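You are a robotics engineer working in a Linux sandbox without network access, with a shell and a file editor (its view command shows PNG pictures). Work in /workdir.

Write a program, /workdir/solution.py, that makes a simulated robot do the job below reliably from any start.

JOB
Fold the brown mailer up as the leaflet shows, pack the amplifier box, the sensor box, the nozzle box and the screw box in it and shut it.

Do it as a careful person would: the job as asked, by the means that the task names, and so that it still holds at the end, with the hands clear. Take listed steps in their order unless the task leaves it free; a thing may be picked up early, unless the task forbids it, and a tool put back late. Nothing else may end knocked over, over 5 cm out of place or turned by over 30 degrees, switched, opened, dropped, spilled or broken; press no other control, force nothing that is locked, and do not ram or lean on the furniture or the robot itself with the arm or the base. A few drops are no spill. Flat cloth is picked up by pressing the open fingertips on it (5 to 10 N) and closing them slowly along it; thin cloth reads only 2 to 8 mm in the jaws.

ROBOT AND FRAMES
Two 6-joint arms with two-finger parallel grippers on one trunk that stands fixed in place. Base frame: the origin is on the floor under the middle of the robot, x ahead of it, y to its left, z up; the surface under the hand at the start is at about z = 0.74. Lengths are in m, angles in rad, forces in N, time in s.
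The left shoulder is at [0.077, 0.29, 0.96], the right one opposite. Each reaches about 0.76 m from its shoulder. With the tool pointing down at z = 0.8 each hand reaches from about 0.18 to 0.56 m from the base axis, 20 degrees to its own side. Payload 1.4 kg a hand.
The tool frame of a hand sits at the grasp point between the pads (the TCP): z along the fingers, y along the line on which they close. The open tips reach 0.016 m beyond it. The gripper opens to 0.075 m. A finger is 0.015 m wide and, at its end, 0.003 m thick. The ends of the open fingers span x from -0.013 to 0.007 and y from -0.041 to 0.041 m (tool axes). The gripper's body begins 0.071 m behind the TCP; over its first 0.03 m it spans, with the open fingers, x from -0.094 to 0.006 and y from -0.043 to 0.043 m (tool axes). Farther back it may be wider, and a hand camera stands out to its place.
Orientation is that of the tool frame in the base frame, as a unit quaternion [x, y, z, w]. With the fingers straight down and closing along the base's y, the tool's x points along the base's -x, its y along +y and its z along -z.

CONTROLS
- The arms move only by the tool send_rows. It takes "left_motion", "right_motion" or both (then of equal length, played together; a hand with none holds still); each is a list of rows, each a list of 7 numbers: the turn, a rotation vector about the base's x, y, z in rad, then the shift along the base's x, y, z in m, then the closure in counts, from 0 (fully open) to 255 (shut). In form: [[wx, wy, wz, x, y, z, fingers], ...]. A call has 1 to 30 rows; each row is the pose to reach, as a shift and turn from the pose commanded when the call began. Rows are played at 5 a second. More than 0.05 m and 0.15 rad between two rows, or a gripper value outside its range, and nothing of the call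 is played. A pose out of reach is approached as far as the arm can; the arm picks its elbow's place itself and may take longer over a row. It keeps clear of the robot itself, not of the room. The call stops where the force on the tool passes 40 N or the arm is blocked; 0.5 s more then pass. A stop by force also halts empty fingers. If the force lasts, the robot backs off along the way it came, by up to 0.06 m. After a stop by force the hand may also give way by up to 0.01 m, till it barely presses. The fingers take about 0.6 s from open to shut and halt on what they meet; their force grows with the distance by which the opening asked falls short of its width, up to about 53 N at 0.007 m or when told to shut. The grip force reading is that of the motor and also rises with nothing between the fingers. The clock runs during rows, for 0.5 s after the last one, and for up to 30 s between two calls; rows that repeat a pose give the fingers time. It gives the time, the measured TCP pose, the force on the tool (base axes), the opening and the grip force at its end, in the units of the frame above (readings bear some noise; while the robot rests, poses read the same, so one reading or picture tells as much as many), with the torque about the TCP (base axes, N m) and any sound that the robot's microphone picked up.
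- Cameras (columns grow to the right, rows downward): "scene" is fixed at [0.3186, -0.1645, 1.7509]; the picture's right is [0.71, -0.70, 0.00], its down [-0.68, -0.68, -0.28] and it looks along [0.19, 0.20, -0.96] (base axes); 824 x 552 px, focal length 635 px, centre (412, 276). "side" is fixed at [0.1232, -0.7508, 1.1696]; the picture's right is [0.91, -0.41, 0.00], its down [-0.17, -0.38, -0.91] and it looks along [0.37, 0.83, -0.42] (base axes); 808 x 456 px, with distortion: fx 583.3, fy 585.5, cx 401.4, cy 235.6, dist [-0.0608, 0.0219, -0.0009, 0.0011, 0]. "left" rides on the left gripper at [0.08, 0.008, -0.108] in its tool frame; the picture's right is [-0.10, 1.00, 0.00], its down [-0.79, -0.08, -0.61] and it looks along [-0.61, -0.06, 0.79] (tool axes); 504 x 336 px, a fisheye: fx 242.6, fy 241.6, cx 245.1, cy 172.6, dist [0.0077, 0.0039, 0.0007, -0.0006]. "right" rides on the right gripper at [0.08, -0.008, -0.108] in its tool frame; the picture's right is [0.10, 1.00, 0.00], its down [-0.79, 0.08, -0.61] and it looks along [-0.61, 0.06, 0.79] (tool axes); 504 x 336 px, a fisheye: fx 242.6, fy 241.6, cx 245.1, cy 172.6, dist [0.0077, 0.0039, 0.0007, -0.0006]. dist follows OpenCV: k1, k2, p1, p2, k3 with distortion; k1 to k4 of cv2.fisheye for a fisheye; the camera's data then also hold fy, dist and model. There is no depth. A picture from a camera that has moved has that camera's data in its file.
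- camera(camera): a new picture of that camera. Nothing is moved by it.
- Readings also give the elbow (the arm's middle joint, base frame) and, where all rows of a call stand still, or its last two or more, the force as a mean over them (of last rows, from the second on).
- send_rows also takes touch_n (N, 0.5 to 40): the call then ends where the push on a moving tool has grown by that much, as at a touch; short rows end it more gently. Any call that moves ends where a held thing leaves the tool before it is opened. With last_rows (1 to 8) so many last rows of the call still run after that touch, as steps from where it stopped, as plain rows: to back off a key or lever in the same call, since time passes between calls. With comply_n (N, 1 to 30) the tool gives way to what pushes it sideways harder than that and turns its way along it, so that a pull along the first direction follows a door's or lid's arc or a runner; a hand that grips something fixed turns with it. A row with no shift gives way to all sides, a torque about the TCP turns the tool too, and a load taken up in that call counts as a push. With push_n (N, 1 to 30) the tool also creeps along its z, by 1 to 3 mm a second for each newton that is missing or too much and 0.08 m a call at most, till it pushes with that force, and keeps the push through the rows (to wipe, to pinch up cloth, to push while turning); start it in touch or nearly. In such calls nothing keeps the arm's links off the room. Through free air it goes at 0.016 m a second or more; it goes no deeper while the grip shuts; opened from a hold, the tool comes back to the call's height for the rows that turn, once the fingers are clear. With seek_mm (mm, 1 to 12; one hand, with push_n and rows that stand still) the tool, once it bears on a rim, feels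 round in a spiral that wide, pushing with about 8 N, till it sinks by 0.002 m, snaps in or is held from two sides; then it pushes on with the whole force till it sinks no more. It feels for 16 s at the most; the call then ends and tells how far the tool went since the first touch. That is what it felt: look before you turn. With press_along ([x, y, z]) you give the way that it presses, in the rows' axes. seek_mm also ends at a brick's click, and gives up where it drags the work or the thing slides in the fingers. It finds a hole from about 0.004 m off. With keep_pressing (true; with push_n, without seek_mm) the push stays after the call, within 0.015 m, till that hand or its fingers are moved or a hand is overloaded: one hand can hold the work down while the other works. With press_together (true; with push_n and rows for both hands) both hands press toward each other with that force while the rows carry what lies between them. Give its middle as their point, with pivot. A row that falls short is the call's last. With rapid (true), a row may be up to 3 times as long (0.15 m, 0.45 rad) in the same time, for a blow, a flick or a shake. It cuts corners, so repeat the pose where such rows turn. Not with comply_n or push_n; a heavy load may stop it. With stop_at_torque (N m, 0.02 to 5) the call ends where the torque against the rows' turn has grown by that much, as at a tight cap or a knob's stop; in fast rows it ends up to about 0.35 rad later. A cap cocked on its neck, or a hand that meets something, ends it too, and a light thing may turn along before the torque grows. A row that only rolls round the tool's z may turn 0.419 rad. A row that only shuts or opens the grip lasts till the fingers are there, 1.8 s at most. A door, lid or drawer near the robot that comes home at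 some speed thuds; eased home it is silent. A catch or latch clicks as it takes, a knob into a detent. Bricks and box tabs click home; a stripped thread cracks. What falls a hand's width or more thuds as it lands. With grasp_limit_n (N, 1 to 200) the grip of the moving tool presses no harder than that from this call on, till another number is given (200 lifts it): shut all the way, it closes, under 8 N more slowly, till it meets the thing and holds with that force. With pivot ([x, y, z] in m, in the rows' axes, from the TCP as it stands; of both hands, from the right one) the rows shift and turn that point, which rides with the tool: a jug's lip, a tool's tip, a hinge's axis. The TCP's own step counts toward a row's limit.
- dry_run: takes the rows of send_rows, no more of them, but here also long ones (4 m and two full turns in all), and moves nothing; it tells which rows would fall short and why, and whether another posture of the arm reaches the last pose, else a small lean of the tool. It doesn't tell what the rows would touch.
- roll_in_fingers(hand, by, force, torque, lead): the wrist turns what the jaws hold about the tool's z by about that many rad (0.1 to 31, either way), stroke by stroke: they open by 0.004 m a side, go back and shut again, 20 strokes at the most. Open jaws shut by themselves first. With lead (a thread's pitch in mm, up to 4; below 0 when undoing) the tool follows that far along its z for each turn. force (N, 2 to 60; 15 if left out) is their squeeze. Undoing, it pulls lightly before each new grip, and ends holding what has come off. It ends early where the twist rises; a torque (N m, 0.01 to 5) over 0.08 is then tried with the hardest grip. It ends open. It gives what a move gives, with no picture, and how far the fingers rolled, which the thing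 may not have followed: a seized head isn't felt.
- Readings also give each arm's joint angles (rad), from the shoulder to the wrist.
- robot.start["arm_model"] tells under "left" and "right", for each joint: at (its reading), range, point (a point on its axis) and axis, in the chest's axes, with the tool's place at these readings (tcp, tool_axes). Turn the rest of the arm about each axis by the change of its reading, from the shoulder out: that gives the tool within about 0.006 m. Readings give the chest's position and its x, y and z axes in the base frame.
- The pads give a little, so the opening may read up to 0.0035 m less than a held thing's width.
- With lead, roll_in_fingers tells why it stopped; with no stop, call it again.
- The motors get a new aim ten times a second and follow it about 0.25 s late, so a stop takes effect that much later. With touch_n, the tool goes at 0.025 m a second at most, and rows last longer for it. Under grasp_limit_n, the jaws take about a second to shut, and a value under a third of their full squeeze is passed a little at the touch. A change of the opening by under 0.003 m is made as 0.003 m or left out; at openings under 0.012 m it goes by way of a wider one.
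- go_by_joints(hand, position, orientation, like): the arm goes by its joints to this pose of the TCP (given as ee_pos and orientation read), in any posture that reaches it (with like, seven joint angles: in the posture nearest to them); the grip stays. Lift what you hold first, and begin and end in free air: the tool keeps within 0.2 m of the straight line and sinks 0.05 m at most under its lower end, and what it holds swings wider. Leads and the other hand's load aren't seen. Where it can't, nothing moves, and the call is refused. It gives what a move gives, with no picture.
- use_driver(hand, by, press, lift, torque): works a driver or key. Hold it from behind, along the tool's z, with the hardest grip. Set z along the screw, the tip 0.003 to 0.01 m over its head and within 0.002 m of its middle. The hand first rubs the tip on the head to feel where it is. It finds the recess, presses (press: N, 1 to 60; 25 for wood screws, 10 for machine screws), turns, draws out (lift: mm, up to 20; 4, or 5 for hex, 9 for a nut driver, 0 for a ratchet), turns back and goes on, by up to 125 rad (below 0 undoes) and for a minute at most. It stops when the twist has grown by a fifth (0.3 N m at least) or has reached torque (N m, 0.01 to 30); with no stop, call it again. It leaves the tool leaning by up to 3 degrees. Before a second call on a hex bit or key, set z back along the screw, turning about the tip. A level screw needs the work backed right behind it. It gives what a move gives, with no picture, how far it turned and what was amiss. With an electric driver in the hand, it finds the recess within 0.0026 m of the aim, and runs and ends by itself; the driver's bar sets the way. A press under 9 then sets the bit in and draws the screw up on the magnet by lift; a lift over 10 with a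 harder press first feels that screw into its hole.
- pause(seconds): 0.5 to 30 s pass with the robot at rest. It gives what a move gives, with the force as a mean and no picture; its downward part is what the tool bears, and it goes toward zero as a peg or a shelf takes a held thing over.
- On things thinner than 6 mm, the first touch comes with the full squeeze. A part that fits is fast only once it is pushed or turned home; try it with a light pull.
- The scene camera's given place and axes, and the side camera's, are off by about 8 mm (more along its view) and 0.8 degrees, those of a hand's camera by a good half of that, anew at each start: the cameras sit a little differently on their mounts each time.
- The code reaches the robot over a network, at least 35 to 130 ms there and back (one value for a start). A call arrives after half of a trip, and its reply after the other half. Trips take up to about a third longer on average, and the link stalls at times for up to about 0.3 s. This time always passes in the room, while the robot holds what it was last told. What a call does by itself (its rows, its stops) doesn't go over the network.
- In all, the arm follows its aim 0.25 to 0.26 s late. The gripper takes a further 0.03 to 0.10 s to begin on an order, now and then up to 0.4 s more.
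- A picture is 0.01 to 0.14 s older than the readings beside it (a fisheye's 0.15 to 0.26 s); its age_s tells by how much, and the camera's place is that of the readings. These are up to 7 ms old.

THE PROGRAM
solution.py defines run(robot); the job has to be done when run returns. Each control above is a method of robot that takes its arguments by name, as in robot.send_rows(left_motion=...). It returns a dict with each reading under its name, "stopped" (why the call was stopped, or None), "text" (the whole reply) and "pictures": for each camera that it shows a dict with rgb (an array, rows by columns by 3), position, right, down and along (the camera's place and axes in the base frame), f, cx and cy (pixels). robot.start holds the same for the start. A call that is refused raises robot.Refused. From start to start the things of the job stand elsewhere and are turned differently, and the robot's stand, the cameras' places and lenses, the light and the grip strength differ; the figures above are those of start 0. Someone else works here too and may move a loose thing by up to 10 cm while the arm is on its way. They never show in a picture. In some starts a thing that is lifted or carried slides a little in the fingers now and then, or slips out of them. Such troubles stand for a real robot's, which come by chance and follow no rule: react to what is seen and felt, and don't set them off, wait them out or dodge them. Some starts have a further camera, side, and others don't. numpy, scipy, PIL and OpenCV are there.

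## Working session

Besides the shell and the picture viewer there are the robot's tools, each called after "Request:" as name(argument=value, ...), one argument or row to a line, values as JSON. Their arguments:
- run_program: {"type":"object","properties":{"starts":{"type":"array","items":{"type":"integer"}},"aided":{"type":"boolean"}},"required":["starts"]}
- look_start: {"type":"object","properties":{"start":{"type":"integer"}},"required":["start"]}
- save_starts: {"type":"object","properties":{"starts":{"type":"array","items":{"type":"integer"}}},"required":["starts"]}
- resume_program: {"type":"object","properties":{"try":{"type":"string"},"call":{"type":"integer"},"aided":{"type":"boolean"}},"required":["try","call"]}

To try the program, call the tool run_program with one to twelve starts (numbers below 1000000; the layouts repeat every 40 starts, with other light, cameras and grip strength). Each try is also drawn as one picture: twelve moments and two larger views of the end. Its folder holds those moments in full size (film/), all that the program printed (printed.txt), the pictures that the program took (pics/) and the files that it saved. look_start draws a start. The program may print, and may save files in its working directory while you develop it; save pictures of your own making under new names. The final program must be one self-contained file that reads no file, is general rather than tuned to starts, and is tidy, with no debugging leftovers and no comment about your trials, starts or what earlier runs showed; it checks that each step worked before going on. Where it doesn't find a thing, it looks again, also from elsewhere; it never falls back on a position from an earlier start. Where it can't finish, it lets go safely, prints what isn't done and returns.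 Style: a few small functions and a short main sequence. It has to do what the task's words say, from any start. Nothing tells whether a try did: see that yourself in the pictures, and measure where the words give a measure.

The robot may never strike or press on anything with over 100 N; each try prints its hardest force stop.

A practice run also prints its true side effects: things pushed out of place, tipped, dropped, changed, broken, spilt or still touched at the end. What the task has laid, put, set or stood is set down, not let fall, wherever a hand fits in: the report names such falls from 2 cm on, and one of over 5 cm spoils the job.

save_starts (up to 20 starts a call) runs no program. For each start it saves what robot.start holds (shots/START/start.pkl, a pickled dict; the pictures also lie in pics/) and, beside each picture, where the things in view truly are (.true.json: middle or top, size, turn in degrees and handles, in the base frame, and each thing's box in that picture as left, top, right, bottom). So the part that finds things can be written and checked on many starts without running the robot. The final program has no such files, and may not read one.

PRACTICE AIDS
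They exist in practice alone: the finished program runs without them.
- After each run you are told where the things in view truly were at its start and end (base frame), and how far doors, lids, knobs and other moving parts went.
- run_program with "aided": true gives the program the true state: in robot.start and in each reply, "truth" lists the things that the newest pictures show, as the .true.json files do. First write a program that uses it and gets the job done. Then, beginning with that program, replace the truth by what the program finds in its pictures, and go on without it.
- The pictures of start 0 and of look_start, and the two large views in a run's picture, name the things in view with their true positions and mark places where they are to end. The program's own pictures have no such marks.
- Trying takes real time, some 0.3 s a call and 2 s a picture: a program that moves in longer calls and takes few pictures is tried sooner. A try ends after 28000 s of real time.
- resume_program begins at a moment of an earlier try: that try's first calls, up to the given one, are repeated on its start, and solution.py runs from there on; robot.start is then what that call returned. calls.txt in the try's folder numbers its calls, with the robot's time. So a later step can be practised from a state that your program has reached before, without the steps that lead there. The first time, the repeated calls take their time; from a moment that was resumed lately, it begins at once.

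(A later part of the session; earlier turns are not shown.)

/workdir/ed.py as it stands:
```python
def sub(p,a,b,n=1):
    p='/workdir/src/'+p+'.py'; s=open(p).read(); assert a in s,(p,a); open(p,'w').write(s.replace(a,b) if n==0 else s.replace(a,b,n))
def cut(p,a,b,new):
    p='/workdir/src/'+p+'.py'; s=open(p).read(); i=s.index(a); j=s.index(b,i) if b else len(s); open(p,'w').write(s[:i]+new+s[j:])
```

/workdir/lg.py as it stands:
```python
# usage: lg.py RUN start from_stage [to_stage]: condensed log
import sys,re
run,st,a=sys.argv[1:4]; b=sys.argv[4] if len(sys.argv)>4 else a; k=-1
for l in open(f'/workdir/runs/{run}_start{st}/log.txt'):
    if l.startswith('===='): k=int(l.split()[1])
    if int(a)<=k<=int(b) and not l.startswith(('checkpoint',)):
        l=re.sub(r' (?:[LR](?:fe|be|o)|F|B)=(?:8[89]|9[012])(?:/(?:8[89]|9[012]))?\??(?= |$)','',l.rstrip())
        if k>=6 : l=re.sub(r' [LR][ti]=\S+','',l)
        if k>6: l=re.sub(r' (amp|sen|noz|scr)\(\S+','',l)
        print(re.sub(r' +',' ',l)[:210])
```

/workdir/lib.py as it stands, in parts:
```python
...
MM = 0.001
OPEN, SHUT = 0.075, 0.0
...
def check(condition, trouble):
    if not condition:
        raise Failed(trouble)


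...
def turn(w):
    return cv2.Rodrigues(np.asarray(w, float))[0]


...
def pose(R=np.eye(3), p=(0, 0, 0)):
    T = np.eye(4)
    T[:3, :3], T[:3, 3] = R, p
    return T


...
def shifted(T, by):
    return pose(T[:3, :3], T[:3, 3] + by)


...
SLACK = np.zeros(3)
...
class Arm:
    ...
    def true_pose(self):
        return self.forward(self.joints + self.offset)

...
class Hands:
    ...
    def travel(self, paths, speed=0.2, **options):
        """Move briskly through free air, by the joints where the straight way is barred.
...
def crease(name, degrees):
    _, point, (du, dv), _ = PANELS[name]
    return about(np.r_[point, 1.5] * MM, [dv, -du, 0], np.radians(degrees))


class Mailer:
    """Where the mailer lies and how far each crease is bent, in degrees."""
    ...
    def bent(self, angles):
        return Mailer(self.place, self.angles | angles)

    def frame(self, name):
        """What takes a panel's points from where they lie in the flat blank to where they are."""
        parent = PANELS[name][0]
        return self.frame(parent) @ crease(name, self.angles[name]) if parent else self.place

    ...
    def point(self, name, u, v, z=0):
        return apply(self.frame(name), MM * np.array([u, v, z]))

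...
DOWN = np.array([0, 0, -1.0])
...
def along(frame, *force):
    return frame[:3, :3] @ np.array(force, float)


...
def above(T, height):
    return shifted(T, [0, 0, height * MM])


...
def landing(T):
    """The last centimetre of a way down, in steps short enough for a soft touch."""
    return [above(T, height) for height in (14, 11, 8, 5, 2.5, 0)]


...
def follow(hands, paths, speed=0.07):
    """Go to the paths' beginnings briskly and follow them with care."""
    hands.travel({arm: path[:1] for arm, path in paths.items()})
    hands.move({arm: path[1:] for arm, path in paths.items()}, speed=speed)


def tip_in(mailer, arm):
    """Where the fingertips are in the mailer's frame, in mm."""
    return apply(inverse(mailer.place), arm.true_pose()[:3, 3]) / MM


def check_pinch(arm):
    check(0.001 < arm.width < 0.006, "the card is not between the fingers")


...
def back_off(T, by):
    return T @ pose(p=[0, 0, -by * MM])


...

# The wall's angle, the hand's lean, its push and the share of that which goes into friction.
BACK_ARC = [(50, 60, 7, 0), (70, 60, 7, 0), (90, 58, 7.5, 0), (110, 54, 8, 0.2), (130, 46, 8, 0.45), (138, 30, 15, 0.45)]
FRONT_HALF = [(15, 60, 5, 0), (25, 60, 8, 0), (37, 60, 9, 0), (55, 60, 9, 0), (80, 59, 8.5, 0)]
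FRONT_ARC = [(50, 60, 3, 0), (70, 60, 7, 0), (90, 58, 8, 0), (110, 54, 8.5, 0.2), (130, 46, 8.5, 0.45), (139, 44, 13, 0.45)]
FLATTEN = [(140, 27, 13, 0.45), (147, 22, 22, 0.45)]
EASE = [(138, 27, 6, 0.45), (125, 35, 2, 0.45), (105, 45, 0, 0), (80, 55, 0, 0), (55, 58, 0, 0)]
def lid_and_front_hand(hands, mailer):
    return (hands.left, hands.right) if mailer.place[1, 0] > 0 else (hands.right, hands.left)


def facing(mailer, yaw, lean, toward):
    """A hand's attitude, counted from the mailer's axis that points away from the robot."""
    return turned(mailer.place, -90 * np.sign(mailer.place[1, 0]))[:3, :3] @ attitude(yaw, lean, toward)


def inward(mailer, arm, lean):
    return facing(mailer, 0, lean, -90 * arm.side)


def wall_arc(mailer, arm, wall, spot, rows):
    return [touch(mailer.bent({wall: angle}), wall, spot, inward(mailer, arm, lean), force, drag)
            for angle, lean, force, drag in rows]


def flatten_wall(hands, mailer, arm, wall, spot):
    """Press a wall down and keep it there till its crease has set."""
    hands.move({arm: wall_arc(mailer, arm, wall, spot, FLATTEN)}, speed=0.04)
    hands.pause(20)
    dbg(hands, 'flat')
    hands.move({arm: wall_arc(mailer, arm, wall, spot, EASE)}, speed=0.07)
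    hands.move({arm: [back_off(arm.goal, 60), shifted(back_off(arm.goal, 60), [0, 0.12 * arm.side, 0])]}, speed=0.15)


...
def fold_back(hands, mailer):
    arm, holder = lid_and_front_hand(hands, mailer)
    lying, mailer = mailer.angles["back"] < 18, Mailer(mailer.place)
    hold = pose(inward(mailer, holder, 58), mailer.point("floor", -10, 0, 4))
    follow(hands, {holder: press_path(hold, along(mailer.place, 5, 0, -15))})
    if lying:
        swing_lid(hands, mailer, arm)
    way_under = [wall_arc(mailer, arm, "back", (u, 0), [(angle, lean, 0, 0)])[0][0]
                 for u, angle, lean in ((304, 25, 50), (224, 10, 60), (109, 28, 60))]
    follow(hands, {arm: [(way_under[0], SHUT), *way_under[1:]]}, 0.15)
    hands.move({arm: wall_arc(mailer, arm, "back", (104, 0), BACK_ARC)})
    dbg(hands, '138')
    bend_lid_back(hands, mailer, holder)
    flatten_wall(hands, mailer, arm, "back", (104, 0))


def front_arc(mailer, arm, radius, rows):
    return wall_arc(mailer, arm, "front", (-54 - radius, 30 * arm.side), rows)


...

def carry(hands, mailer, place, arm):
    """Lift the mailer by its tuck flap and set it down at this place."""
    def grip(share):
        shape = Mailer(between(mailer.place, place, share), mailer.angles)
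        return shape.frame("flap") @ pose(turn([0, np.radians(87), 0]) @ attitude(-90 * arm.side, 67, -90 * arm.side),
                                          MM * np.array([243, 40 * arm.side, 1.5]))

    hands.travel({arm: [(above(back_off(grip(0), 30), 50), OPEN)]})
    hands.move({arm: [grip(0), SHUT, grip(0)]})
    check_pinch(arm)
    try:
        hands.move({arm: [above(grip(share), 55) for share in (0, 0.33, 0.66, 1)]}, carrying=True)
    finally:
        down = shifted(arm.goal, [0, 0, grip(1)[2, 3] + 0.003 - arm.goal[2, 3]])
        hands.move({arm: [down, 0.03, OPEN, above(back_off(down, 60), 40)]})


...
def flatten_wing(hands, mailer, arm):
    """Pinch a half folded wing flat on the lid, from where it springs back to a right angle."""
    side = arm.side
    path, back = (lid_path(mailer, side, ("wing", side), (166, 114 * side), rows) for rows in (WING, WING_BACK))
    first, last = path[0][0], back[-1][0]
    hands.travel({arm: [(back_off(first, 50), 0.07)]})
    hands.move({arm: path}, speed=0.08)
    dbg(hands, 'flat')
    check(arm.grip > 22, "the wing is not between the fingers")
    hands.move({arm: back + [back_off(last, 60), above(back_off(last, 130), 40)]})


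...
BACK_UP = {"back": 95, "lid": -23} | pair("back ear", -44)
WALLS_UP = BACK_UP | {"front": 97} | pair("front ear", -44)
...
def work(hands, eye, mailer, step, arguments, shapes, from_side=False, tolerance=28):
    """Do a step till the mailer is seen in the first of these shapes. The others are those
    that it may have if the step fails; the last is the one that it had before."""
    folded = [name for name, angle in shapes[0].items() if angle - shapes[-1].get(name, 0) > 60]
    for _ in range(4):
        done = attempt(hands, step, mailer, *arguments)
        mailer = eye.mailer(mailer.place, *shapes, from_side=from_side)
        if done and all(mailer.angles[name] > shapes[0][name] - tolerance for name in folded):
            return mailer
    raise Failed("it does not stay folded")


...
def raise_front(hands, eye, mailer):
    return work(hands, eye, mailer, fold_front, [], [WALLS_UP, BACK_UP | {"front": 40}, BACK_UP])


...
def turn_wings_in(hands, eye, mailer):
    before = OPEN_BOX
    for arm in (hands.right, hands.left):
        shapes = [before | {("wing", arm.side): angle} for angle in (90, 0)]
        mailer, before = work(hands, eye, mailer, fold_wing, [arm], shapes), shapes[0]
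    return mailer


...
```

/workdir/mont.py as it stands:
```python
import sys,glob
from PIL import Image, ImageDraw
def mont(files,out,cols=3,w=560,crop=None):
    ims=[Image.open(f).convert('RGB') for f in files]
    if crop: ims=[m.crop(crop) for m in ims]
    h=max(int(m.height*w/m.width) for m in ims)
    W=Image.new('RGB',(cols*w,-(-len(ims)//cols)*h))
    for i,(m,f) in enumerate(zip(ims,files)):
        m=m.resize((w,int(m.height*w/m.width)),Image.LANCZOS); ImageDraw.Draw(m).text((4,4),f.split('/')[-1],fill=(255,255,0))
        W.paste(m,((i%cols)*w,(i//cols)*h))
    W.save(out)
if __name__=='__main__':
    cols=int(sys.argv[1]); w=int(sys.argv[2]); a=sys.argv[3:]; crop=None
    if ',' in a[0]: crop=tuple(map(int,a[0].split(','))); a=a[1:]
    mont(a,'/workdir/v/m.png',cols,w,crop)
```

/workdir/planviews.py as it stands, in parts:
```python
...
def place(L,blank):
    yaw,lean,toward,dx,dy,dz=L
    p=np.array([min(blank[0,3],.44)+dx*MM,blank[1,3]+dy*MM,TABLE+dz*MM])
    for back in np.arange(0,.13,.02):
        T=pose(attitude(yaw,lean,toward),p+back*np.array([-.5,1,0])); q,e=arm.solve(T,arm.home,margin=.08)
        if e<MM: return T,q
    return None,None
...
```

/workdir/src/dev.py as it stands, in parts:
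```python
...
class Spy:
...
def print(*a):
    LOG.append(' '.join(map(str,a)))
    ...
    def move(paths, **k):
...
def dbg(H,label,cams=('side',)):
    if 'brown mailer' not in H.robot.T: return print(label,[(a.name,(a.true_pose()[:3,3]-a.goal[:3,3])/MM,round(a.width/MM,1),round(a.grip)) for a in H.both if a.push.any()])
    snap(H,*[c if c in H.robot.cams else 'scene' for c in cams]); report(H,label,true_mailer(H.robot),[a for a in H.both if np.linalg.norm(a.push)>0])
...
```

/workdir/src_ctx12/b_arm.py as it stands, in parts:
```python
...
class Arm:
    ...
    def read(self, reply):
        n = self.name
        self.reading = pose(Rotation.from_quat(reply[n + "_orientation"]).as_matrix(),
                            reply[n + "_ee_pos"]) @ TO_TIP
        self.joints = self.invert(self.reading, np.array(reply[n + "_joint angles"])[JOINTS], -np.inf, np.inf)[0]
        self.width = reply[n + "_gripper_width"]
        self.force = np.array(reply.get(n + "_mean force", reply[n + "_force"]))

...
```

```bash
cd /workdir; cp -r src src_ctx13; cat > /tmp/e.py <<'EOF'
from ed import *
cut('g_fold','# The wall\'s angle, the hand\'s lean, its push','FLATTEN =','# The wall\'s angle, the hand\'s lean, its push and the share of that which goes into friction.\n')
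sub('g_fold','def flatten_wall(','''def push_round(hands, mailer, arm, wall, spot, angles):
    """Push a wall round its crease. The joints are soft, so the push grows till the fingertips keep up."""
    push = np.array([0, 0, 2.0])
    for angle in angles:
        shape, lean = mailer.bent({wall: angle}), np.interp(angle, [85, 135], [60, 45])
        T, axes = pose(inward(mailer, arm, lean), shape.point(wall, *spot)), shape.frame(wall)[:3, :3]
        for _ in range(5):
            hands.move({arm: [(T, axes @ push)]}, speed=0.07)
            lag = (T - arm.true_pose())[:3, 3] @ axes
            print('   round', angle, push, lag / MM); dbg(hands, 'round') if angle in (50, 100) else 0
            push = np.clip(push + 180 * lag, [-5, 0, 0], [5, 0, 15])
            if lag[2] < 0.007:
                break
        check(lag[2] < 0.015, f"the {wall} wall does not follow the fingers")


def flatten_wall(''')
sub('g_fold','''    hands.move({arm: wall_arc(mailer, arm, "back", (104, 0), BACK_ARC)})
''','''    push_round(hands, mailer, arm, "back", (104, 0), range(40, 131, 15))
    hands.move({arm: wall_arc(mailer, arm, "back", (104, 0), [(138, 30, 15, 0.45)])})
''')
cut('g_fold','def front_arc(','def carry(','''def under_front(mailer, arm, *places):
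    """The way of a finger through these distances from the front wall's crease and angles over the table."""
    return [wall_arc(mailer, arm, "front", (-54 - radius, 30 * arm.side), [(angle, 60, 0, 0)])[0] for radius, angle in places]


def prop_front(hands, mailer, lifter, arm):
    """Lift the mailer by its tuck flap and lower it with its front wall on a finger."""
    slope = 90 - mailer.angles["back"] - mailer.angles["lid"]
    grip = pose(turn(mailer.place[:3, 1] * np.radians(slope)) @ facing(mailer, 0, 10, 0), mailer.point("flap", 240, 0, 1.5))
    down = shifted(grip, along(mailer.place, -0.018, 0, 0.004))
    hands.travel({lifter: [(above(back_off(grip, 50), 20), OPEN)], arm: [(*under_front(mailer, arm, (110, 25))[0], SHUT)]})
    hands.move({lifter: [grip, SHUT, grip]})
    check_pinch(lifter)
    try:
        hands.move({lifter: [above(grip, 25), above(down, 80)]})
        dbg(hands, 'lifted')
        hands.move({arm: under_front(mailer, arm, (85, 7), (32, 16))}, speed=0.06)
    finally:
        hands.move({lifter: [down, 0.03, OPEN, back_off(down, 60)]})
    dbg(hands, 'propped')


def hold_inside(hands, mailer, arm, u):
    """Press on the floor, from above the lid."""
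    T, middle = (pose(facing(mailer, 0, 34, 0), mailer.point("floor", at_u, 10 * arm.side, 4)) for at_u in (u, 0))
    hands.travel({arm: [(above(middle, 230), SHUT), above(middle, 90), above(T, 34)]})
    hands.move({arm: [above(T, 28), above(T, 23), above(T, 18), *landing(T), 17 * DOWN]}, speed=0.07)
    dbg(hands, 'held')


def start_front(hands, mailer):
    """Bend the front wall so far that it stays half up. This needs the floor held close to it."""
    holder, arm = lid_and_front_hand(hands, mailer)
    prop_front(hands, Mailer(mailer.place, {name: mailer.angles[name] for name in ("back", "lid")}), holder, arm)
    mailer = Mailer(shifted(mailer.place, along(mailer.place, 0.006, 0, 0)))
    hold_inside(hands, mailer, holder, -20)
    push_round(hands, mailer, arm, "front", (-97, 30 * arm.side), range(20, 81, 15))
    dbg(hands, 'half')
    hands.move({arm: under_front(mailer, arm, (46, 50), (46, 22), (110, 22))})
    hands.move({holder: [SLACK, above(holder.goal, 230)]})


def fold_front(hands, mailer):
    holder, arm = lid_and_front_hand(hands, mailer)
    mailer, spot = Mailer(mailer.place), (-100, 30 * arm.side)
    hold_inside(hands, mailer, holder, 9)
    follow(hands, {arm: [(*under_front(mailer, arm, (110, 22))[0], SHUT), *under_front(mailer, arm, (85, 12), (46, 15))]})
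    push_round(hands, mailer, arm, "front", spot, range(40, 131, 15))
    hands.move({arm: wall_arc(mailer, arm, "front", spot, [(139, 44, 13, 0.45)])}, speed=0.07)
    dbg(hands, '139')
    check(tip_in(mailer, arm)[2] > 10, "the finger has slid down the front wall")
    hands.move({holder: [SLACK, above(holder.goal, 230)]})
    flatten_wall(hands, mailer, arm, "front", (-105, 30 * arm.side))


''')
sub('k_main','''    return work(hands, eye, mailer, fold_front, [], [WALLS_UP, BACK_UP | {"front": 40}, BACK_UP])
''','''    shapes = [WALLS_UP, BACK_UP | {"front": 40}, BACK_UP]
    mailer = work(hands, eye, mailer, start_front, [], shapes[1:], tolerance=17)
    return work(hands, eye, mailer, fold_front, [], shapes)
''')
sub('k_main','if angle - shapes[-1].get(name, 0) > 60]','if angle - shapes[-1].get(name, 0) > 30]')
sub('j_close','''    check(arm.grip > 22, "the wing is not between the fingers")
''','')
sub('k_main','work(hands, eye, mailer, fold_wing, [arm], shapes)','work(hands, eye, mailer, fold_wing, [arm], shapes, tolerance=16)')
EOF
python3 /tmp/e.py; grep -n "arm.grip\|\.grip" src/*.py; sed -n 1,109p src/dev.py
```

```text
src/b_arm.py:42:        self.width, self.grip = reply[n + "_gripper_width"], reply[n + "_finger_force"]
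src/dev.py:75:    if 'brown mailer' not in H.robot.T: return print(label,[(a.name,(a.true_pose()[:3,3]-a.goal[:3,3])/MM,round(a.width/MM,1),round(a.grip)) for a in H.both if a.push.any()])
# ---- dev only
import pickle, base64, zlib
np.set_printoptions(precision=1, suppress=True, linewidth=200)
class Spy:
    def __init__(s, robot, n=0):
        s.r, s.n, s.start, s.Refused, s.T, s.log, s.last = robot, n, robot.start, robot.Refused, {}, [], robot.start
        s.time = 0; s.note(robot.start); s.cams=set(robot.start.get('pictures') or ['side'])|{'scene','left','right'}
    def note(s, r):
        for t in r.get('truth', []): s.T[t['name'].replace('brown mailer ', '')] = dict(t, n=s.n)
    def __getattr__(s, k):
        def f(**a):
            s.n += 1
            r = getattr(s.r, k)(**a); s.note(r)
            if 'left_force' in r: s.last = r
            s.time = r.get('time_s', s.time)
            if r.get('stopped'): print('  STOP', s.n, k, r['stopped'][:75])
            odd = [l for l in r['text'].split('\n') if k != 'camera' and not l.startswith(('left_', 'right_', 'chest', 'time_s', 'left joints', 'right joints', 'stops so far', 'stopped in'))]
            if odd: print('  TXT', s.n, odd)
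            return r
        return f
SHORT = {'front wall':'F','back wall':'B','lid':'lid','tuck flap':'flap'}
for _s in ('left','right'):
    for _a,_b in (('front ear','fe'),('back ear','be'),('outer wall','o'),('wall top','t'),('inner wall','i'),('lid wing','w')): SHORT[_s+' '+_a]=_s[0].upper()+_b
def true_mailer(spy):
    b = spy.T['brown mailer']; return flat(*b['centre'][:2], np.radians(b['yaw'] + 90))
def report(H, label='', M=None, arms=()):
    spy = H.robot; b = spy.T.get('brown mailer')
    s = ' '.join(f"{SHORT[k]}={t['now']:.0f}" + ('' if t['n'] == spy.n else '?') for k, t in spy.T.items() if k in SHORT and abs(t['now']) > .6)
    print(f'[{spy.n}] {label}:', s, '|', b and (b['centre'], b['yaw'] + 90, b['tilt']))
    for a in arms:
        print('     ', a.name, 'tip', apply(inverse(M), a.true_pose()[:3, 3]) / MM, 'goal', apply(inverse(M), a.goal[:3, 3]) / MM, 'F', a.force @ M[:3, :3], 'w %.1f' % (a.width / MM), 'g %.1f' % spy.last[a.name+'_finger_force'], 'rot %.1f' % np.degrees(gap(a.goal, a.true_pose())[1]))
def snap(H, *names):
    k = H.robot.n
    for n in names:
        p = H.picture(n); cv2.imwrite(f's{k:03d}_{n}.jpg', p['rgb'][..., ::-1], [cv2.IMWRITE_JPEG_QUALITY, 95])
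LOG=[]; LOOKS_LOG=[]; say=print
def print(*a):
    LOG.append(' '.join(map(str,a)))
def flush():
    open('log.txt','w').write('\n'.join(LOG)+'\n'); pickle.dump(LOOKS_LOG,open('looks.pkl','wb'))
def save(H, name, **extra):
    if 'eye' in extra: extra['eye']={k:v for k,v in extra['eye'].__dict__.items() if k!='hands'}
    if 'm' in extra: extra['m']=(extra['m'].place,extra['m'].angles)
    d = dict(n=H.robot.n, arms=[a.__dict__ for a in H.both], extra=extra, T=H.robot.T)
    pickle.dump(d, open(f'ck_{name}.pkl', 'wb')); print('checkpoint', name, H.robot.n)
def load(robot):
    d = min((pickle.loads(zlib.decompress(base64.b64decode(c))) for c in CKPT), key=lambda d: sum(
        np.linalg.norm((a['reading']@inverse(TO_TIP))[:3,3]-robot.start[a['name']+'_ee_pos']) for a in d['arms']))
    H = Hands.__new__(Hands); H.robot = Spy(robot, d['n']); H.clicks = 0; H.robot.T = d['T']
    H.both = tuple(Arm.__new__(Arm) for _ in range(2)); H.left, H.right = H.both
    for a, x in zip(H.both, d['arms']): a.push = SLACK; a.lapsed = False; a.lost = True; a.bearing = FINGERTIPS; a.__dict__.update(x); a.limits[ELBOW,0]=LEAST_BEND; a.base=a.base if a.base.ndim==2 else pose(p=a.base)
    X=d['extra']
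    if 'eye' in X: e=Eye.__new__(Eye); e.__dict__.update(X['eye']); e.hands=H; X['eye']=e; X['m']=Mailer(*X['m'])
    return H, X
def trace(H, M, cuts, cams=(), minlen=4):
    """Split the next long moves at these waypoint numbers and report."""
    def move(paths, **k):
        n = max(map(len, paths.values()))
        if n < minlen: return Hands.move(H, paths, **k)
        cs = [0] + [c for c in cuts if c < n] + [n]
        for a, b in zip(cs, cs[1:]):
            r = Hands.move(H, {arm: p[a:b] or [arm.goal] for arm, p in paths.items()}, **k)
            if cams: snap(H, *cams)
            report(H, 'wp%d' % b, M, list(paths))
            if r: return r
    H.move = move
def untrace(H): H.__dict__.pop('move', None)
KEYS = {'F':'front','B':'back','lid':'lid','flap':'flap'}
for _s,_g in (('L',1),('R',-1)):
    for _a,_b in (('fe','front ear'),('be','back ear'),('o','outer'),('t','top'),('i','inner'),('w','wing')): KEYS[_s+_a]=(_b,_g)
def truth(H, *cams):
    snap(H, *(cams or ('scene','side'))); spy=H.robot
    return Mailer(true_mailer(spy), {KEYS[SHORT[k]]: t['now'] for k, t in spy.T.items() if k in SHORT})
def dbg(H,label,cams=('side',)):
    if 'brown mailer' not in H.robot.T: return print(label,[(a.name,(a.true_pose()[:3,3]-a.goal[:3,3])/MM,round(a.width/MM,1),round(a.grip)) for a in H.both if a.push.any()])
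    snap(H,*[c if c in H.robot.cams else 'scene' for c in cams]); report(H,label,true_mailer(H.robot),[a for a in H.both if np.linalg.norm(a.push)>0])
def res(H,a,label):
    print('   ',H.robot.n,a.name,label,'miss',(a.true_pose()[:3,3]-a.goal[:3,3])/MM,'dq',np.round(np.degrees(a.goal_joints-a.offset-a.joints),2).tolist(),'lead',np.round(np.degrees(a.lead),1).tolist(),'w %.1f g %.1f'%(a.width/MM,H.robot.last[a.name+'_finger_force']))
NAMES={v:k for k,v in KEYS.items()}
def dbg_look(eye,view,card,place,shapes,share,m,arm):
    H=eye.hands; spy=H.robot
    LOOKS_LOG.append(dict(n=spy.n,place=place,shapes=shapes,joints=[a.joints for a in H.both],got=(m.place,m.angles),T=dict(spy.T),t=spy.time,cam=view.T,arm=arm and arm.name))
    if arm or share<0.9:
        im=view.rgb[...,::-1].copy(); c,_=cv2.findContours(cover(view,m.solids()),cv2.RETR_LIST,cv2.CHAIN_APPROX_NONE); cv2.drawContours(im,c,-1,(0,255,0),1)
        cv2.imwrite(f'l{spy.n:03d}.jpg',np.hstack([im,np.dstack([np.uint8(127+127*card)]*3)]))
    out=f'[{spy.n}] SEE{"-"+arm.name if arm else ""} q{share:.2f} {m.place[:2,3]/MM} {np.degrees(yaw_of(m.place)):.1f}'
    if 'brown mailer' in spy.T:
        t=true_mailer(spy); out+=f' err {(m.place[:2,3]-t[:2,3])/MM} {np.degrees(wrap(yaw_of(m.place)-yaw_of(t))):.1f}'
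    ta={KEYS[SHORT[k]]: t for k, t in spy.T.items() if k in SHORT}
    for k,a in m.angles.items():
        t=ta.get(k)
        if k!='floor' and (abs(a)>8 or (t and abs(t['now'])>8)): out+=f" {NAMES[k]}={a:.0f}"+(f"/{t['now']:.0f}"+'?'*(t['n']<spy.n-4*bool(arm)) if t else '')
    print(out+box_report(H))

def dbg_shots(H,seen,shots,blank,fit):
    spy=H.robot; t=true_mailer(spy) if 'brown mailer' in spy.T else None
    pickle.dump(dict(seen={a.name:v for a,v in seen.items()},arms=[a.__dict__ for a in H.both],blank=blank,fit=fit,true=t),open('cal.pkl','wb'))
    for a in H.both:
        e=np.array([(fit@c@inverse(a.lens))[:3,3]-a.forward(q+a.offset)[:3,3] for q,c in seen[a]])/MM
        print('cal',a.name,len(seen[a]),'/',len(shots[a]),'rms',np.sqrt((e**2).mean(0)),'max %.1f'%np.abs(e).max(),np.degrees(a.offset))
def box_report(H):
    spy=H.robot; out=''
    if 'brown mailer' not in spy.T: return out
    M=true_mailer(spy)
    for k,t in spy.T.items():
        if k.endswith(' box'):
            p=apply(inverse(M),t['centre'])/MM
            if abs(p[0])<70 and abs(p[1])<100: out+=f" {k[:3]}({p[0]:.0f},{p[1]:.0f},{p[2]:.0f},{np.degrees(wrap(np.radians(t['yaw'])-yaw_of(M),np.pi)):.0f},t{t['tilt']})"
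    return out
```

```bash
cd /workdir; cat > /tmp/e.py <<'EOF'
from ed import *
sub('b_arm','''        self.width, self.grip = reply[n + "_gripper_width"], reply[n + "_finger_force"]
''','''        self.width = reply[n + "_gripper_width"]
''')
sub('dev',"round(a.grip))","round(H.robot.last[a.name+'_finger_force']))")
EOF
python3 /tmp/e.py; for s in 4 7 9 10; do echo "--- $s"; python3 lg.py 098 $s 5 | cut -c1-150 | grep -v " tip " | sed -E 's/lid=-2[0-9]\??//; s/flap=-[0-9]\??//' | head -30; done; python3 lg.py 098 2 5 | cut -c1-200 | sed -n '2,13p;44,62p'; ls runs/098_start2 | grep -E "^s(2[2-9]|3[0-4])" | tr '\n' ' '
```

```text
--- 4
==== 5 roll_sides t 629 real 1146
[239] lifted: Rfe=93? Rt=8 Ri=13 Ro=11 Rbe=87?   | ([0.401, -0.005, 0.741], 0.0, 0)
[243] tucked: Rt=76 Ri=88 F=81   | ([0.402, -0.006, 0.741], 0.0, 0)
[246] pinched: Lo=1 Rt=68 Ri=112 F=82   | ([0.402, -0.007, 0.741], 0.0, 0)
[248] pressed 23: Lo=1 Rt=68 Ri=112 F=82   | ([0.402, -0.007, 0.741], 0.0, 0)
[250] pressed 31: Lo=1 Rt=69 Ri=111 F=82   | ([0.402, -0.007, 0.741], 0.0, 0)
[252] pressed 34: Lo=1 Rt=72 Ri=108 F=82   | ([0.402, -0.007, 0.741], 0.0, 0)
[254] pressed 34: Lo=1 Rt=73 Ri=107 F=82   | ([0.402, -0.007, 0.741], 0.0, 0)
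 STOP 255 send_rows stopped in row 4 (right hand): the force on the tool passed its limit at 40
[256] pressed 30: Lo=1? Rt=74 Ri=106 F=83   | ([0.403, -0.008, 0.743], 0.0, 1)
TROUBLE <function roll_side at 0x7f754c8e96c0> Failed('the tabs have not clicked in')
[259] trouble: Rt=74 Ri=105 F=83?   | ([0.399, -0.009, 0.741], 1.0, 0)
[267] SEE q0.95 [403.7 -8.8] 1.5 err [4.7 0.2] 0.5 F=90/83? /-25? Rt=90/74? Ri=90/105?
[274] tucked: Rt=77 Ri=102 F=82   | ([0.401, -0.009, 0.741], 1.0, 0)
[277] pinched: Rt=75 Ri=105 F=82   | ([0.399, -0.01, 0.741], 1.0, 0)
[279] pressed 23: Rt=79 Ri=102 F=83   | ([0.399, -0.01, 0.741], 1.0, 0)
 TXT 280 ['heard: click, click']
[281] pressed 31: Rt=84 Ri=96   | ([0.399, -0.01, 0.741], 1.0, 0)
[285] SEE q0.95 [403.1 -10.8] 1.5 err [4.1 0.2] 0.5 /-25? Rt=90/90? Ri=90/90?
[294] lifted: Lo=13 Lt=11 Li=9 Rt=90 Ri=90   | ([0.399, -0.01, 0.741], 1.0, 0)
[298] tucked: Lt=95 Li=66 Rt=90? Ri=90 B=85   | ([0.399, -0.01, 0.741], 1.0, 0)
[301] pinched: Lt=70 Li=110 Rt=90 Ri=90 B=85?   | ([0.401, -0.008, 0.741], 1.0, 0)
 TXT 302 ['heard: click, click']
[303] pressed 23: Lt=84 Li=97 Rt=90 Ri=90 B=85?   | ([0.401, -0.008, 0.741], 1.0, 0)
[307] SEE q0.95 [405.5 -7.4] 1.0 err [4.5 0.6] 0.0 /-25? Lt=90/90? Rt=90/90? Li=90/90? Ri=90/90?
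--- 7
==== 5 roll_sides t 558 real 1088
[212] lifted:  Rt=13 Ro=12 Ri=7 | ([0.406, -0.002, 0.741], 1.0, 0)
[216] tucked:  B=82 Rt=83 Ri=80 | ([0.405, -0.002, 0.741], 1.0, 0)
 STOP 218 send_rows stopped in row 2 (right hand): the held thing left the tool; the commanded
[220] pinched:  B=83 Lbe=87 Rt=68 Ri=112 | ([0.408, 0.0, 0.741], 1.0, 0)
 TXT 221 ['heard: click, click']
[222] pressed 23:  B=87 Lbe=87 Rt=80 Ri=100 | ([0.408, 0.0, 0.741], 1.0, 0)
[228] SEE q0.99 [405. 2.8] 1.3 err [1. 1.8] 0.3 /-23? Lbe=90/87? Rt=90/83? Ri=90/96?
[237] lifted:  Lt=16 Li=5 Lo=11 Lbe=87? Rt=83 Ri=96 | ([0.404, 0.002, 0.741], 1.0, 0)
[241] tucked:  Lt=98 Li=60 Rt=83? Ri=96 F=87 | ([0.404, 0.002, 0.741], 1.0, 0)
[244] pinched:  Lt=70 Li=110 Rt=83? Ri=96 F=87? | ([0.404, 0.004, 0.741], 0.0, 0)
 TXT 245 ['heard: click, click']
[246] pressed 23:  Lt=81 Li=100 Rt=83? Ri=96 F=87? | ([0.404, 0.004, 0.741], 0.0, 0)
[250] SEE q0.99 [405.6 6. ] 0.3 err [1.6 2. ] 0.3 /-23? Lt=90/88? Rt=90/83? Li=90/92? Ri=90/96?
--- 9
==== 5 roll_sides t 635 real 1240
[236] lifted: Ro=11 Rt=6 Ri=18 Rbe=87?   | ([0.419, -0.004, 0.741], -2.0, 0)
[240] tucked: F=82 Rt=81 Ri=82   | ([0.42, -0.005, 0.741], -2.0, 0)
[243] pinched: F=83 Rt=69 Ri=111   | ([0.419, -0.007, 0.741], -1.0, 0)
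 TXT 244 ['heard: click, click']
[245] pressed 23: F=87 Rt=80 Ri=100   | ([0.419, -0.007, 0.741], -1.0, 0)
[249] SEE q0.94 [418.5 -6.7] -0.7 err [1.5 0.3] 0.3 /-24? Rt=90/85? Ri=90/95?
[258] lifted: Lo=11 Lt=14 Rt=85 Li=7 Ri=95   | ([0.417, -0.006, 0.741], -1.0, 0)
[262] tucked: Lt=94 Rt=85? Li=67 B=85 Ri=95   | ([0.417, -0.006, 0.741], -1.0, 0)
[265] pinched: Lt=70 Rt=85? Li=110 Ri=95   | ([0.418, -0.005, 0.741], -1.0, 0)
 TXT 266 ['heard: click, click']
[267] pressed 23: Lt=83 Rt=85? Li=97 Ri=95   | ([0.418, -0.005, 0.741], -1.0, 0)
[271] SEE q0.94 [419.7 -5.4] -1.0 err [ 1.7 -0.4] 0.0 /-24? Lt=90/87? Rt=90/84? Li=90/92? Ri=90/95?
--- 10
==== 5 roll_sides t 640 real 1201
[240] lifted: Ri=14 Rt=6 Ro=13   | ([0.396, -0.005, 0.741], -2.0, 0)
[244] tucked: F=83 Ri=75 Rt=89 Lbe=87   | ([0.396, -0.005, 0.741], -2.0, 0)
[247] pinched: F=84 Ri=112 Rt=68 Lbe=87   | ([0.395, -0.006, 0.741], -1.0, 0)
 TXT 248 ['heard: click, click']
[249] pressed 23: F=86 Ri=100 Rt=81 Lbe=87   | ([0.395, -0.007, 0.741], -1.0, 0)
[253] SEE q0.99 [396.4 -4.6] -1.5 err [1.4 1.4] -0.5 /-23? Lbe=90/87? Rt=90/86? Ri=90/93?
[263] lifted: Lo=12 Lt=17 Li=4 Ri=93 Rt=86 Lbe=87?   | ([0.395, -0.006, 0.741], -1.0, 0)
[267] tucked: F=85 Lt=95 Li=66 Ri=93 Rt=86?   | ([0.395, -0.006, 0.741], -2.0, 0)
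[270] pinched: F=85? Lt=70 Li=110 Ri=93 Rt=86?   | ([0.395, -0.005, 0.741], -2.0, 0)
 TXT 271 ['heard: click, click']
[272] pressed 23: Lt=81 Li=100 Ri=93 Rt=86?   | ([0.395, -0.005, 0.741], -2.0, 0)
[276] SEE q1.00 [396.4 -2.6] -2.5 err [1.4 2.4] -0.5 /-23? Lt=90/85? Rt=90/86? Li=90/94? Ri=90/93?
[229] lifted: Ri=7 Rt=13 Lfe=94 Ro=11 Rbe=86? lid=-24 flap=-2? | ([0.412, -0.003, 0.741], -1.0, 0)
 left tip [-4.9 23.8 2.6] goal [ 0.3 25. 4. ] F [-1.8 4.7 21.9] w 39.8 g 0.2 rot 0.6
[233] tucked: Ri=85 Rt=72 Lfe=94 F=80 lid=-24? flap=-2? | ([0.412, -0.004, 0.741], -2.0, 0)
 left tip [-10.5 23.3 3.2] goal [-0.2 26. 4. ] F [-2.3 4.2 21.8] w 59.2 g 0.0 rot 2.1
 right tip [ -4.5 -99.4 30.8] goal [ 2.8 -87.8 40. ] F [-3.4 -1. 3.6] w 42.5 g 1.6 rot 2.5
[236] pinched: Ri=112 Rt=68 Lfe=94 F=82 lid=-24? flap=-2? | ([0.412, -0.005, 0.741], -1.0, 0)
 left tip [-4.4 23.6 2.4] goal [ 0.2 27. 4. ] F [-2.8 4.8 20.4] w 41.1 g 3.8 rot 1.0
[238] pressed 23: Ri=112 Rt=69 Lfe=94 F=82 lid=-24? flap=-2? | ([0.412, -0.005, 0.741], -1.0, 0)
 left tip [-4.3 23.5 2.3] goal [ 0.2 27. 4. ] F [-2.9 5.2 20.1] w 41.1 g 3.6 rot 1.0
 right tip [ 42.2 -91.3 17. ] goal [ 43.2 -86.6 15. ] F [-4.1 -2.1 20. ] w 8.5 g 35.7 rot 1.5
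[240] pressed 31: Ri=111 Rt=69 Lfe=94 F=82 lid=-24? flap=-2? | ([0.412, -0.005, 0.741], -1.0, 0)
 left tip [-4.2 23.5 2.3] goal [ 0.2 27. 4. ] F [-2.6 5. 20.7] w 41.1 g 3.2 rot 1.0
 right tip [ 33.5 -93.8 14.8] goal [ 30.1 -93.2 15. ] F [ 3.3 1.1 21.7] w 9.9 g 7.4 rot 2.2
 STOP 287 send_rows stopped in row 5 (right hand): the arm was blocked; the commanded pose is n
[288] pressed 27: Ri=114 Rt=66 Lfe=94 lid=-24? Lbe=87 flap=-2? | ([0.417, 0.007, 0.743], -4.0, 1)
 left tip [-8.3 14.6 7.1] goal [-13.3 21.2 4. ] F [-1.3 3.8 19.7] w 40.1 g 0.1 rot 2.6
 TXT 289 ['heard: click, click']
[290] pressed 35: Ri=97 Rt=83 Lfe=94 lid=-24? Lbe=87 flap=-2? | ([0.416, 0.007, 0.741], -3.0, 0)
 left tip [-11.2 17.7 2.2] goal [-11.9 21.5 4. ] F [ 2.4 3. 19.3] w 40.1 g 0.1 rot 0.8
 right tip [ 29.7 -96.1 6.8] goal [ 27.4 -93.4 15. ] F [-0.7 -1.7 24.5] w 9.5 g 5.3 rot 1.3
[296] SEE q0.99 [409.6 8. ] -2.8 err [ 0.6 -2. ] 0.2 lid=-26/-24? Lfe=90/94? Lbe=90/87? Rt=90/89? Ri=90/90?
[305] lifted: Ri=90 Rt=89 Lfe=94? Lo=13 Lt=15 Li=6 lid=-24? Lbe=87? flap=-2? | ([0.41, 0.011, 0.741], -3.0, 0)
 right tip [ -3.5 -30.2 1.6] goal [ -0.1 -27. 4. ] F [-2.2 -6.2 21.2] w 39.8 g 0.1 rot 0.7
[309] tucked: Ri=90 Rt=89 Lt=94 Li=67 lid=-24? flap=-2? | ([0.409, 0.011, 0.741], -3.0, 0)
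 left tip [-12.5 98.1 27.4] goal [ 0.5 86.8 40. ] F [-6.1 1. 2.8] w 41.8 g 1.8 rot 3.8
 right tip [ -6.2 -29.1 2.1] goal [ 0.9 -27. 4. ] F [-1.8 -4.9 20.6] w 58.8 g 0.0 rot 1.0
[312] pinched: Ri=90 Rt=89 Lt=96 Li=65 lid=-24? flap=-2? | ([0.409, 0.013, 0.741], -4.0, 0)
 right tip [ -1.6 -29.6 1.9] goal [ 1.5 -28.9 4. ] F [-0.8 -4.8 20.1] w 41.1 g 4.0 rot 0.4
[314] pressed 23: Ri=90 Rt=89 Lt=89 Li=74 lid=-24? flap=-2? | ([0.409, 0.014, 0.741], -4.0, 0)
 left tip [37.7 83.7 13.8] goal [41.1 84.9 15. ] F [-1. 0.9 16.5] w 23.1 g 7.6 rot 0.9
 right tip [ -1.4 -30.6 1.8] goal [ 1.6 -29.9 4. ] F [-0.7 -4.7 19.9] w 41.1 g 3.8 rot 0.4
s228_right.jpg s232_right.jpg s235_right.jpg s237_right.jpg s239_right.jpg s241_right.jpg s243_right.jpg s245_right.jpg s248_scene.jpg s261_right.jpg s263_scene.jpg s278_right.jpg s281_right.jpg s283_right.jpg s285_right.jpg s287_right.jpg s289_right.jpg s304_left.jpg s308_left.jpg s311_left.jpg s313_left.jpg s315_left.jpg s317_left.jpg s319_left.jpg s321_left.jpg s325_scene.jpg s340_left.jpg s343_left.jpg s345_left.jpg s347_left.jpg 
```

```bash
cd /workdir; python3 mont.py 3 504 runs/098_start2/s232_right.jpg runs/098_start2/s235_right.jpg runs/098_start2/s241_right.jpg runs/098_start2/s308_left.jpg runs/098_start2/s311_left.jpg runs/098_start2/s315_left.jpg runs/098_start4/s242_right.jpg runs/098_start4/s245_right.jpg runs/098_start4/s251_right.jpg; for s in 2 4 7 9 10; do echo $s; python3 lg.py 098 $s 5 | grep -A2 "pressed 23" | grep -v "^--" | cut -c1-130 | sed -E 's/lid=-2[0-9]\??//; s/flap=-[0-9]\??//' | grep -v "g 0.[0-9] \|w 4[01]"; done
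```

```text
2
[238] pressed 23: Ri=112 Rt=69 Lfe=94 F=82   | ([0.412, -0.005, 0.741], -1.0, 0)
 right tip [ 42.2 -91.3 17. ] goal [ 43.2 -86.6 15. ] F [-4.1 -2.1 20. ] w 8.5 g 35.7 rot 1.5
[284] pressed 23: Ri=118 Rt=62 Lfe=94  Lbe=87  | ([0.41, 0.006, 0.741], -1.0, 0)
 right tip [ 36.4 -92.1 17.9] goal [ 30.1 -93.2 15. ] F [ 1.1 -0.4 13.7] w 9.9 g 7.7 rot 2.5
[314] pressed 23: Ri=90 Rt=89 Lt=89 Li=74   | ([0.409, 0.014, 0.741], -4.0, 0)
 left tip [37.7 83.7 13.8] goal [41.1 84.9 15. ] F [-1. 0.9 16.5] w 23.1 g 7.6 rot 0.9
[346] pressed 23: Ri=91 Rt=89 Lt=74 Li=106   | ([0.411, 0.006, 0.741], -4.0, 0)
 left tip [38.2 90.5 16.6] goal [39.7 87.1 15. ] F [-6. 1.8 20.1] w 8.8 g 19.9 rot 1.4
4
[248] pressed 23: Lo=1 Rt=68 Ri=112 F=82   | ([0.402, -0.007, 0.741], 0.0, 0)
 right tip [ 46.7 -91.2 18.1] goal [ 46.8 -84.5 15. ] F [-6.6 -2.5 21.9] w 8.8 g 24.7 rot 1.7
[279] pressed 23: Rt=79 Ri=102 F=83   | ([0.399, -0.01, 0.741], 1.0, 0)
 right tip [ 45.6 -90.9 14.3] goal [ 47.5 -88.4 15. ] F [-0.9 -0.3 18.3] w 9.2 g 5.5 rot 0.7
[303] pressed 23: Lt=84 Li=97 Rt=90 Ri=90 B=85?   | ([0.401, -0.008, 0.741], 1.0, 0)
 left tip [42.5 91.6 15. ] goal [43.2 87.6 15. ] F [-3.1 1.4 20.1] w 9.6 g 4.8 rot 1.5
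7
[222] pressed 23:  B=87 Lbe=87 Rt=80 Ri=100 | ([0.408, 0.0, 0.741], 1.0, 0)
 right tip [ 41.2 -88.7 15.8] goal [ 39.6 -87.9 15. ] F [ 0.6 -0.3 17.6] w 9.3 g 9.7 rot 1.2
[246] pressed 23:  Lt=81 Li=100 Rt=83? Ri=96 F=87? | ([0.404, 0.004, 0.741], 0.0, 0)
 left tip [40.7 92.3 14.7] goal [41. 89.7 15. ] F [ 0.2 -0.2 14.6] w 9.6 g 3.5 rot 1.1
9
[245] pressed 23: F=87 Rt=80 Ri=100   | ([0.419, -0.007, 0.741], -1.0, 0)
 right tip [ 44.1 -90.6 14. ] goal [ 44.5 -85.9 15. ] F [-1.1 -0.4 16.6] w 9.5 g 4.1 rot 1.3
[267] pressed 23: Lt=83 Rt=85? Li=97 Ri=95   | ([0.418, -0.005, 0.741], -1.0, 0)
 left tip [40.2 89.9 13. ] goal [42. 88.5 15. ] F [-1. -0.1 15.6] w 9.5 g 4.4 rot 0.9
10
[249] pressed 23: F=86 Ri=100 Rt=81 Lbe=87   | ([0.395, -0.007, 0.741], -1.0, 0)
 right tip [ 43.6 -86.2 13.3] goal [ 44.7 -83.2 15. ] F [-2. -0.3 16.6] w 9.4 g 9.3 rot 1.0
[272] pressed 23: Lt=81 Li=100 Ri=93 Rt=86?   | ([0.395, -0.005, 0.741], -2.0, 0)
 left tip [43.4 93.1 15.6] goal [42.5 90.8 15. ] F [-0.4 -0.2 16.6] w 9.4 g 4.1 rot 1.3
```

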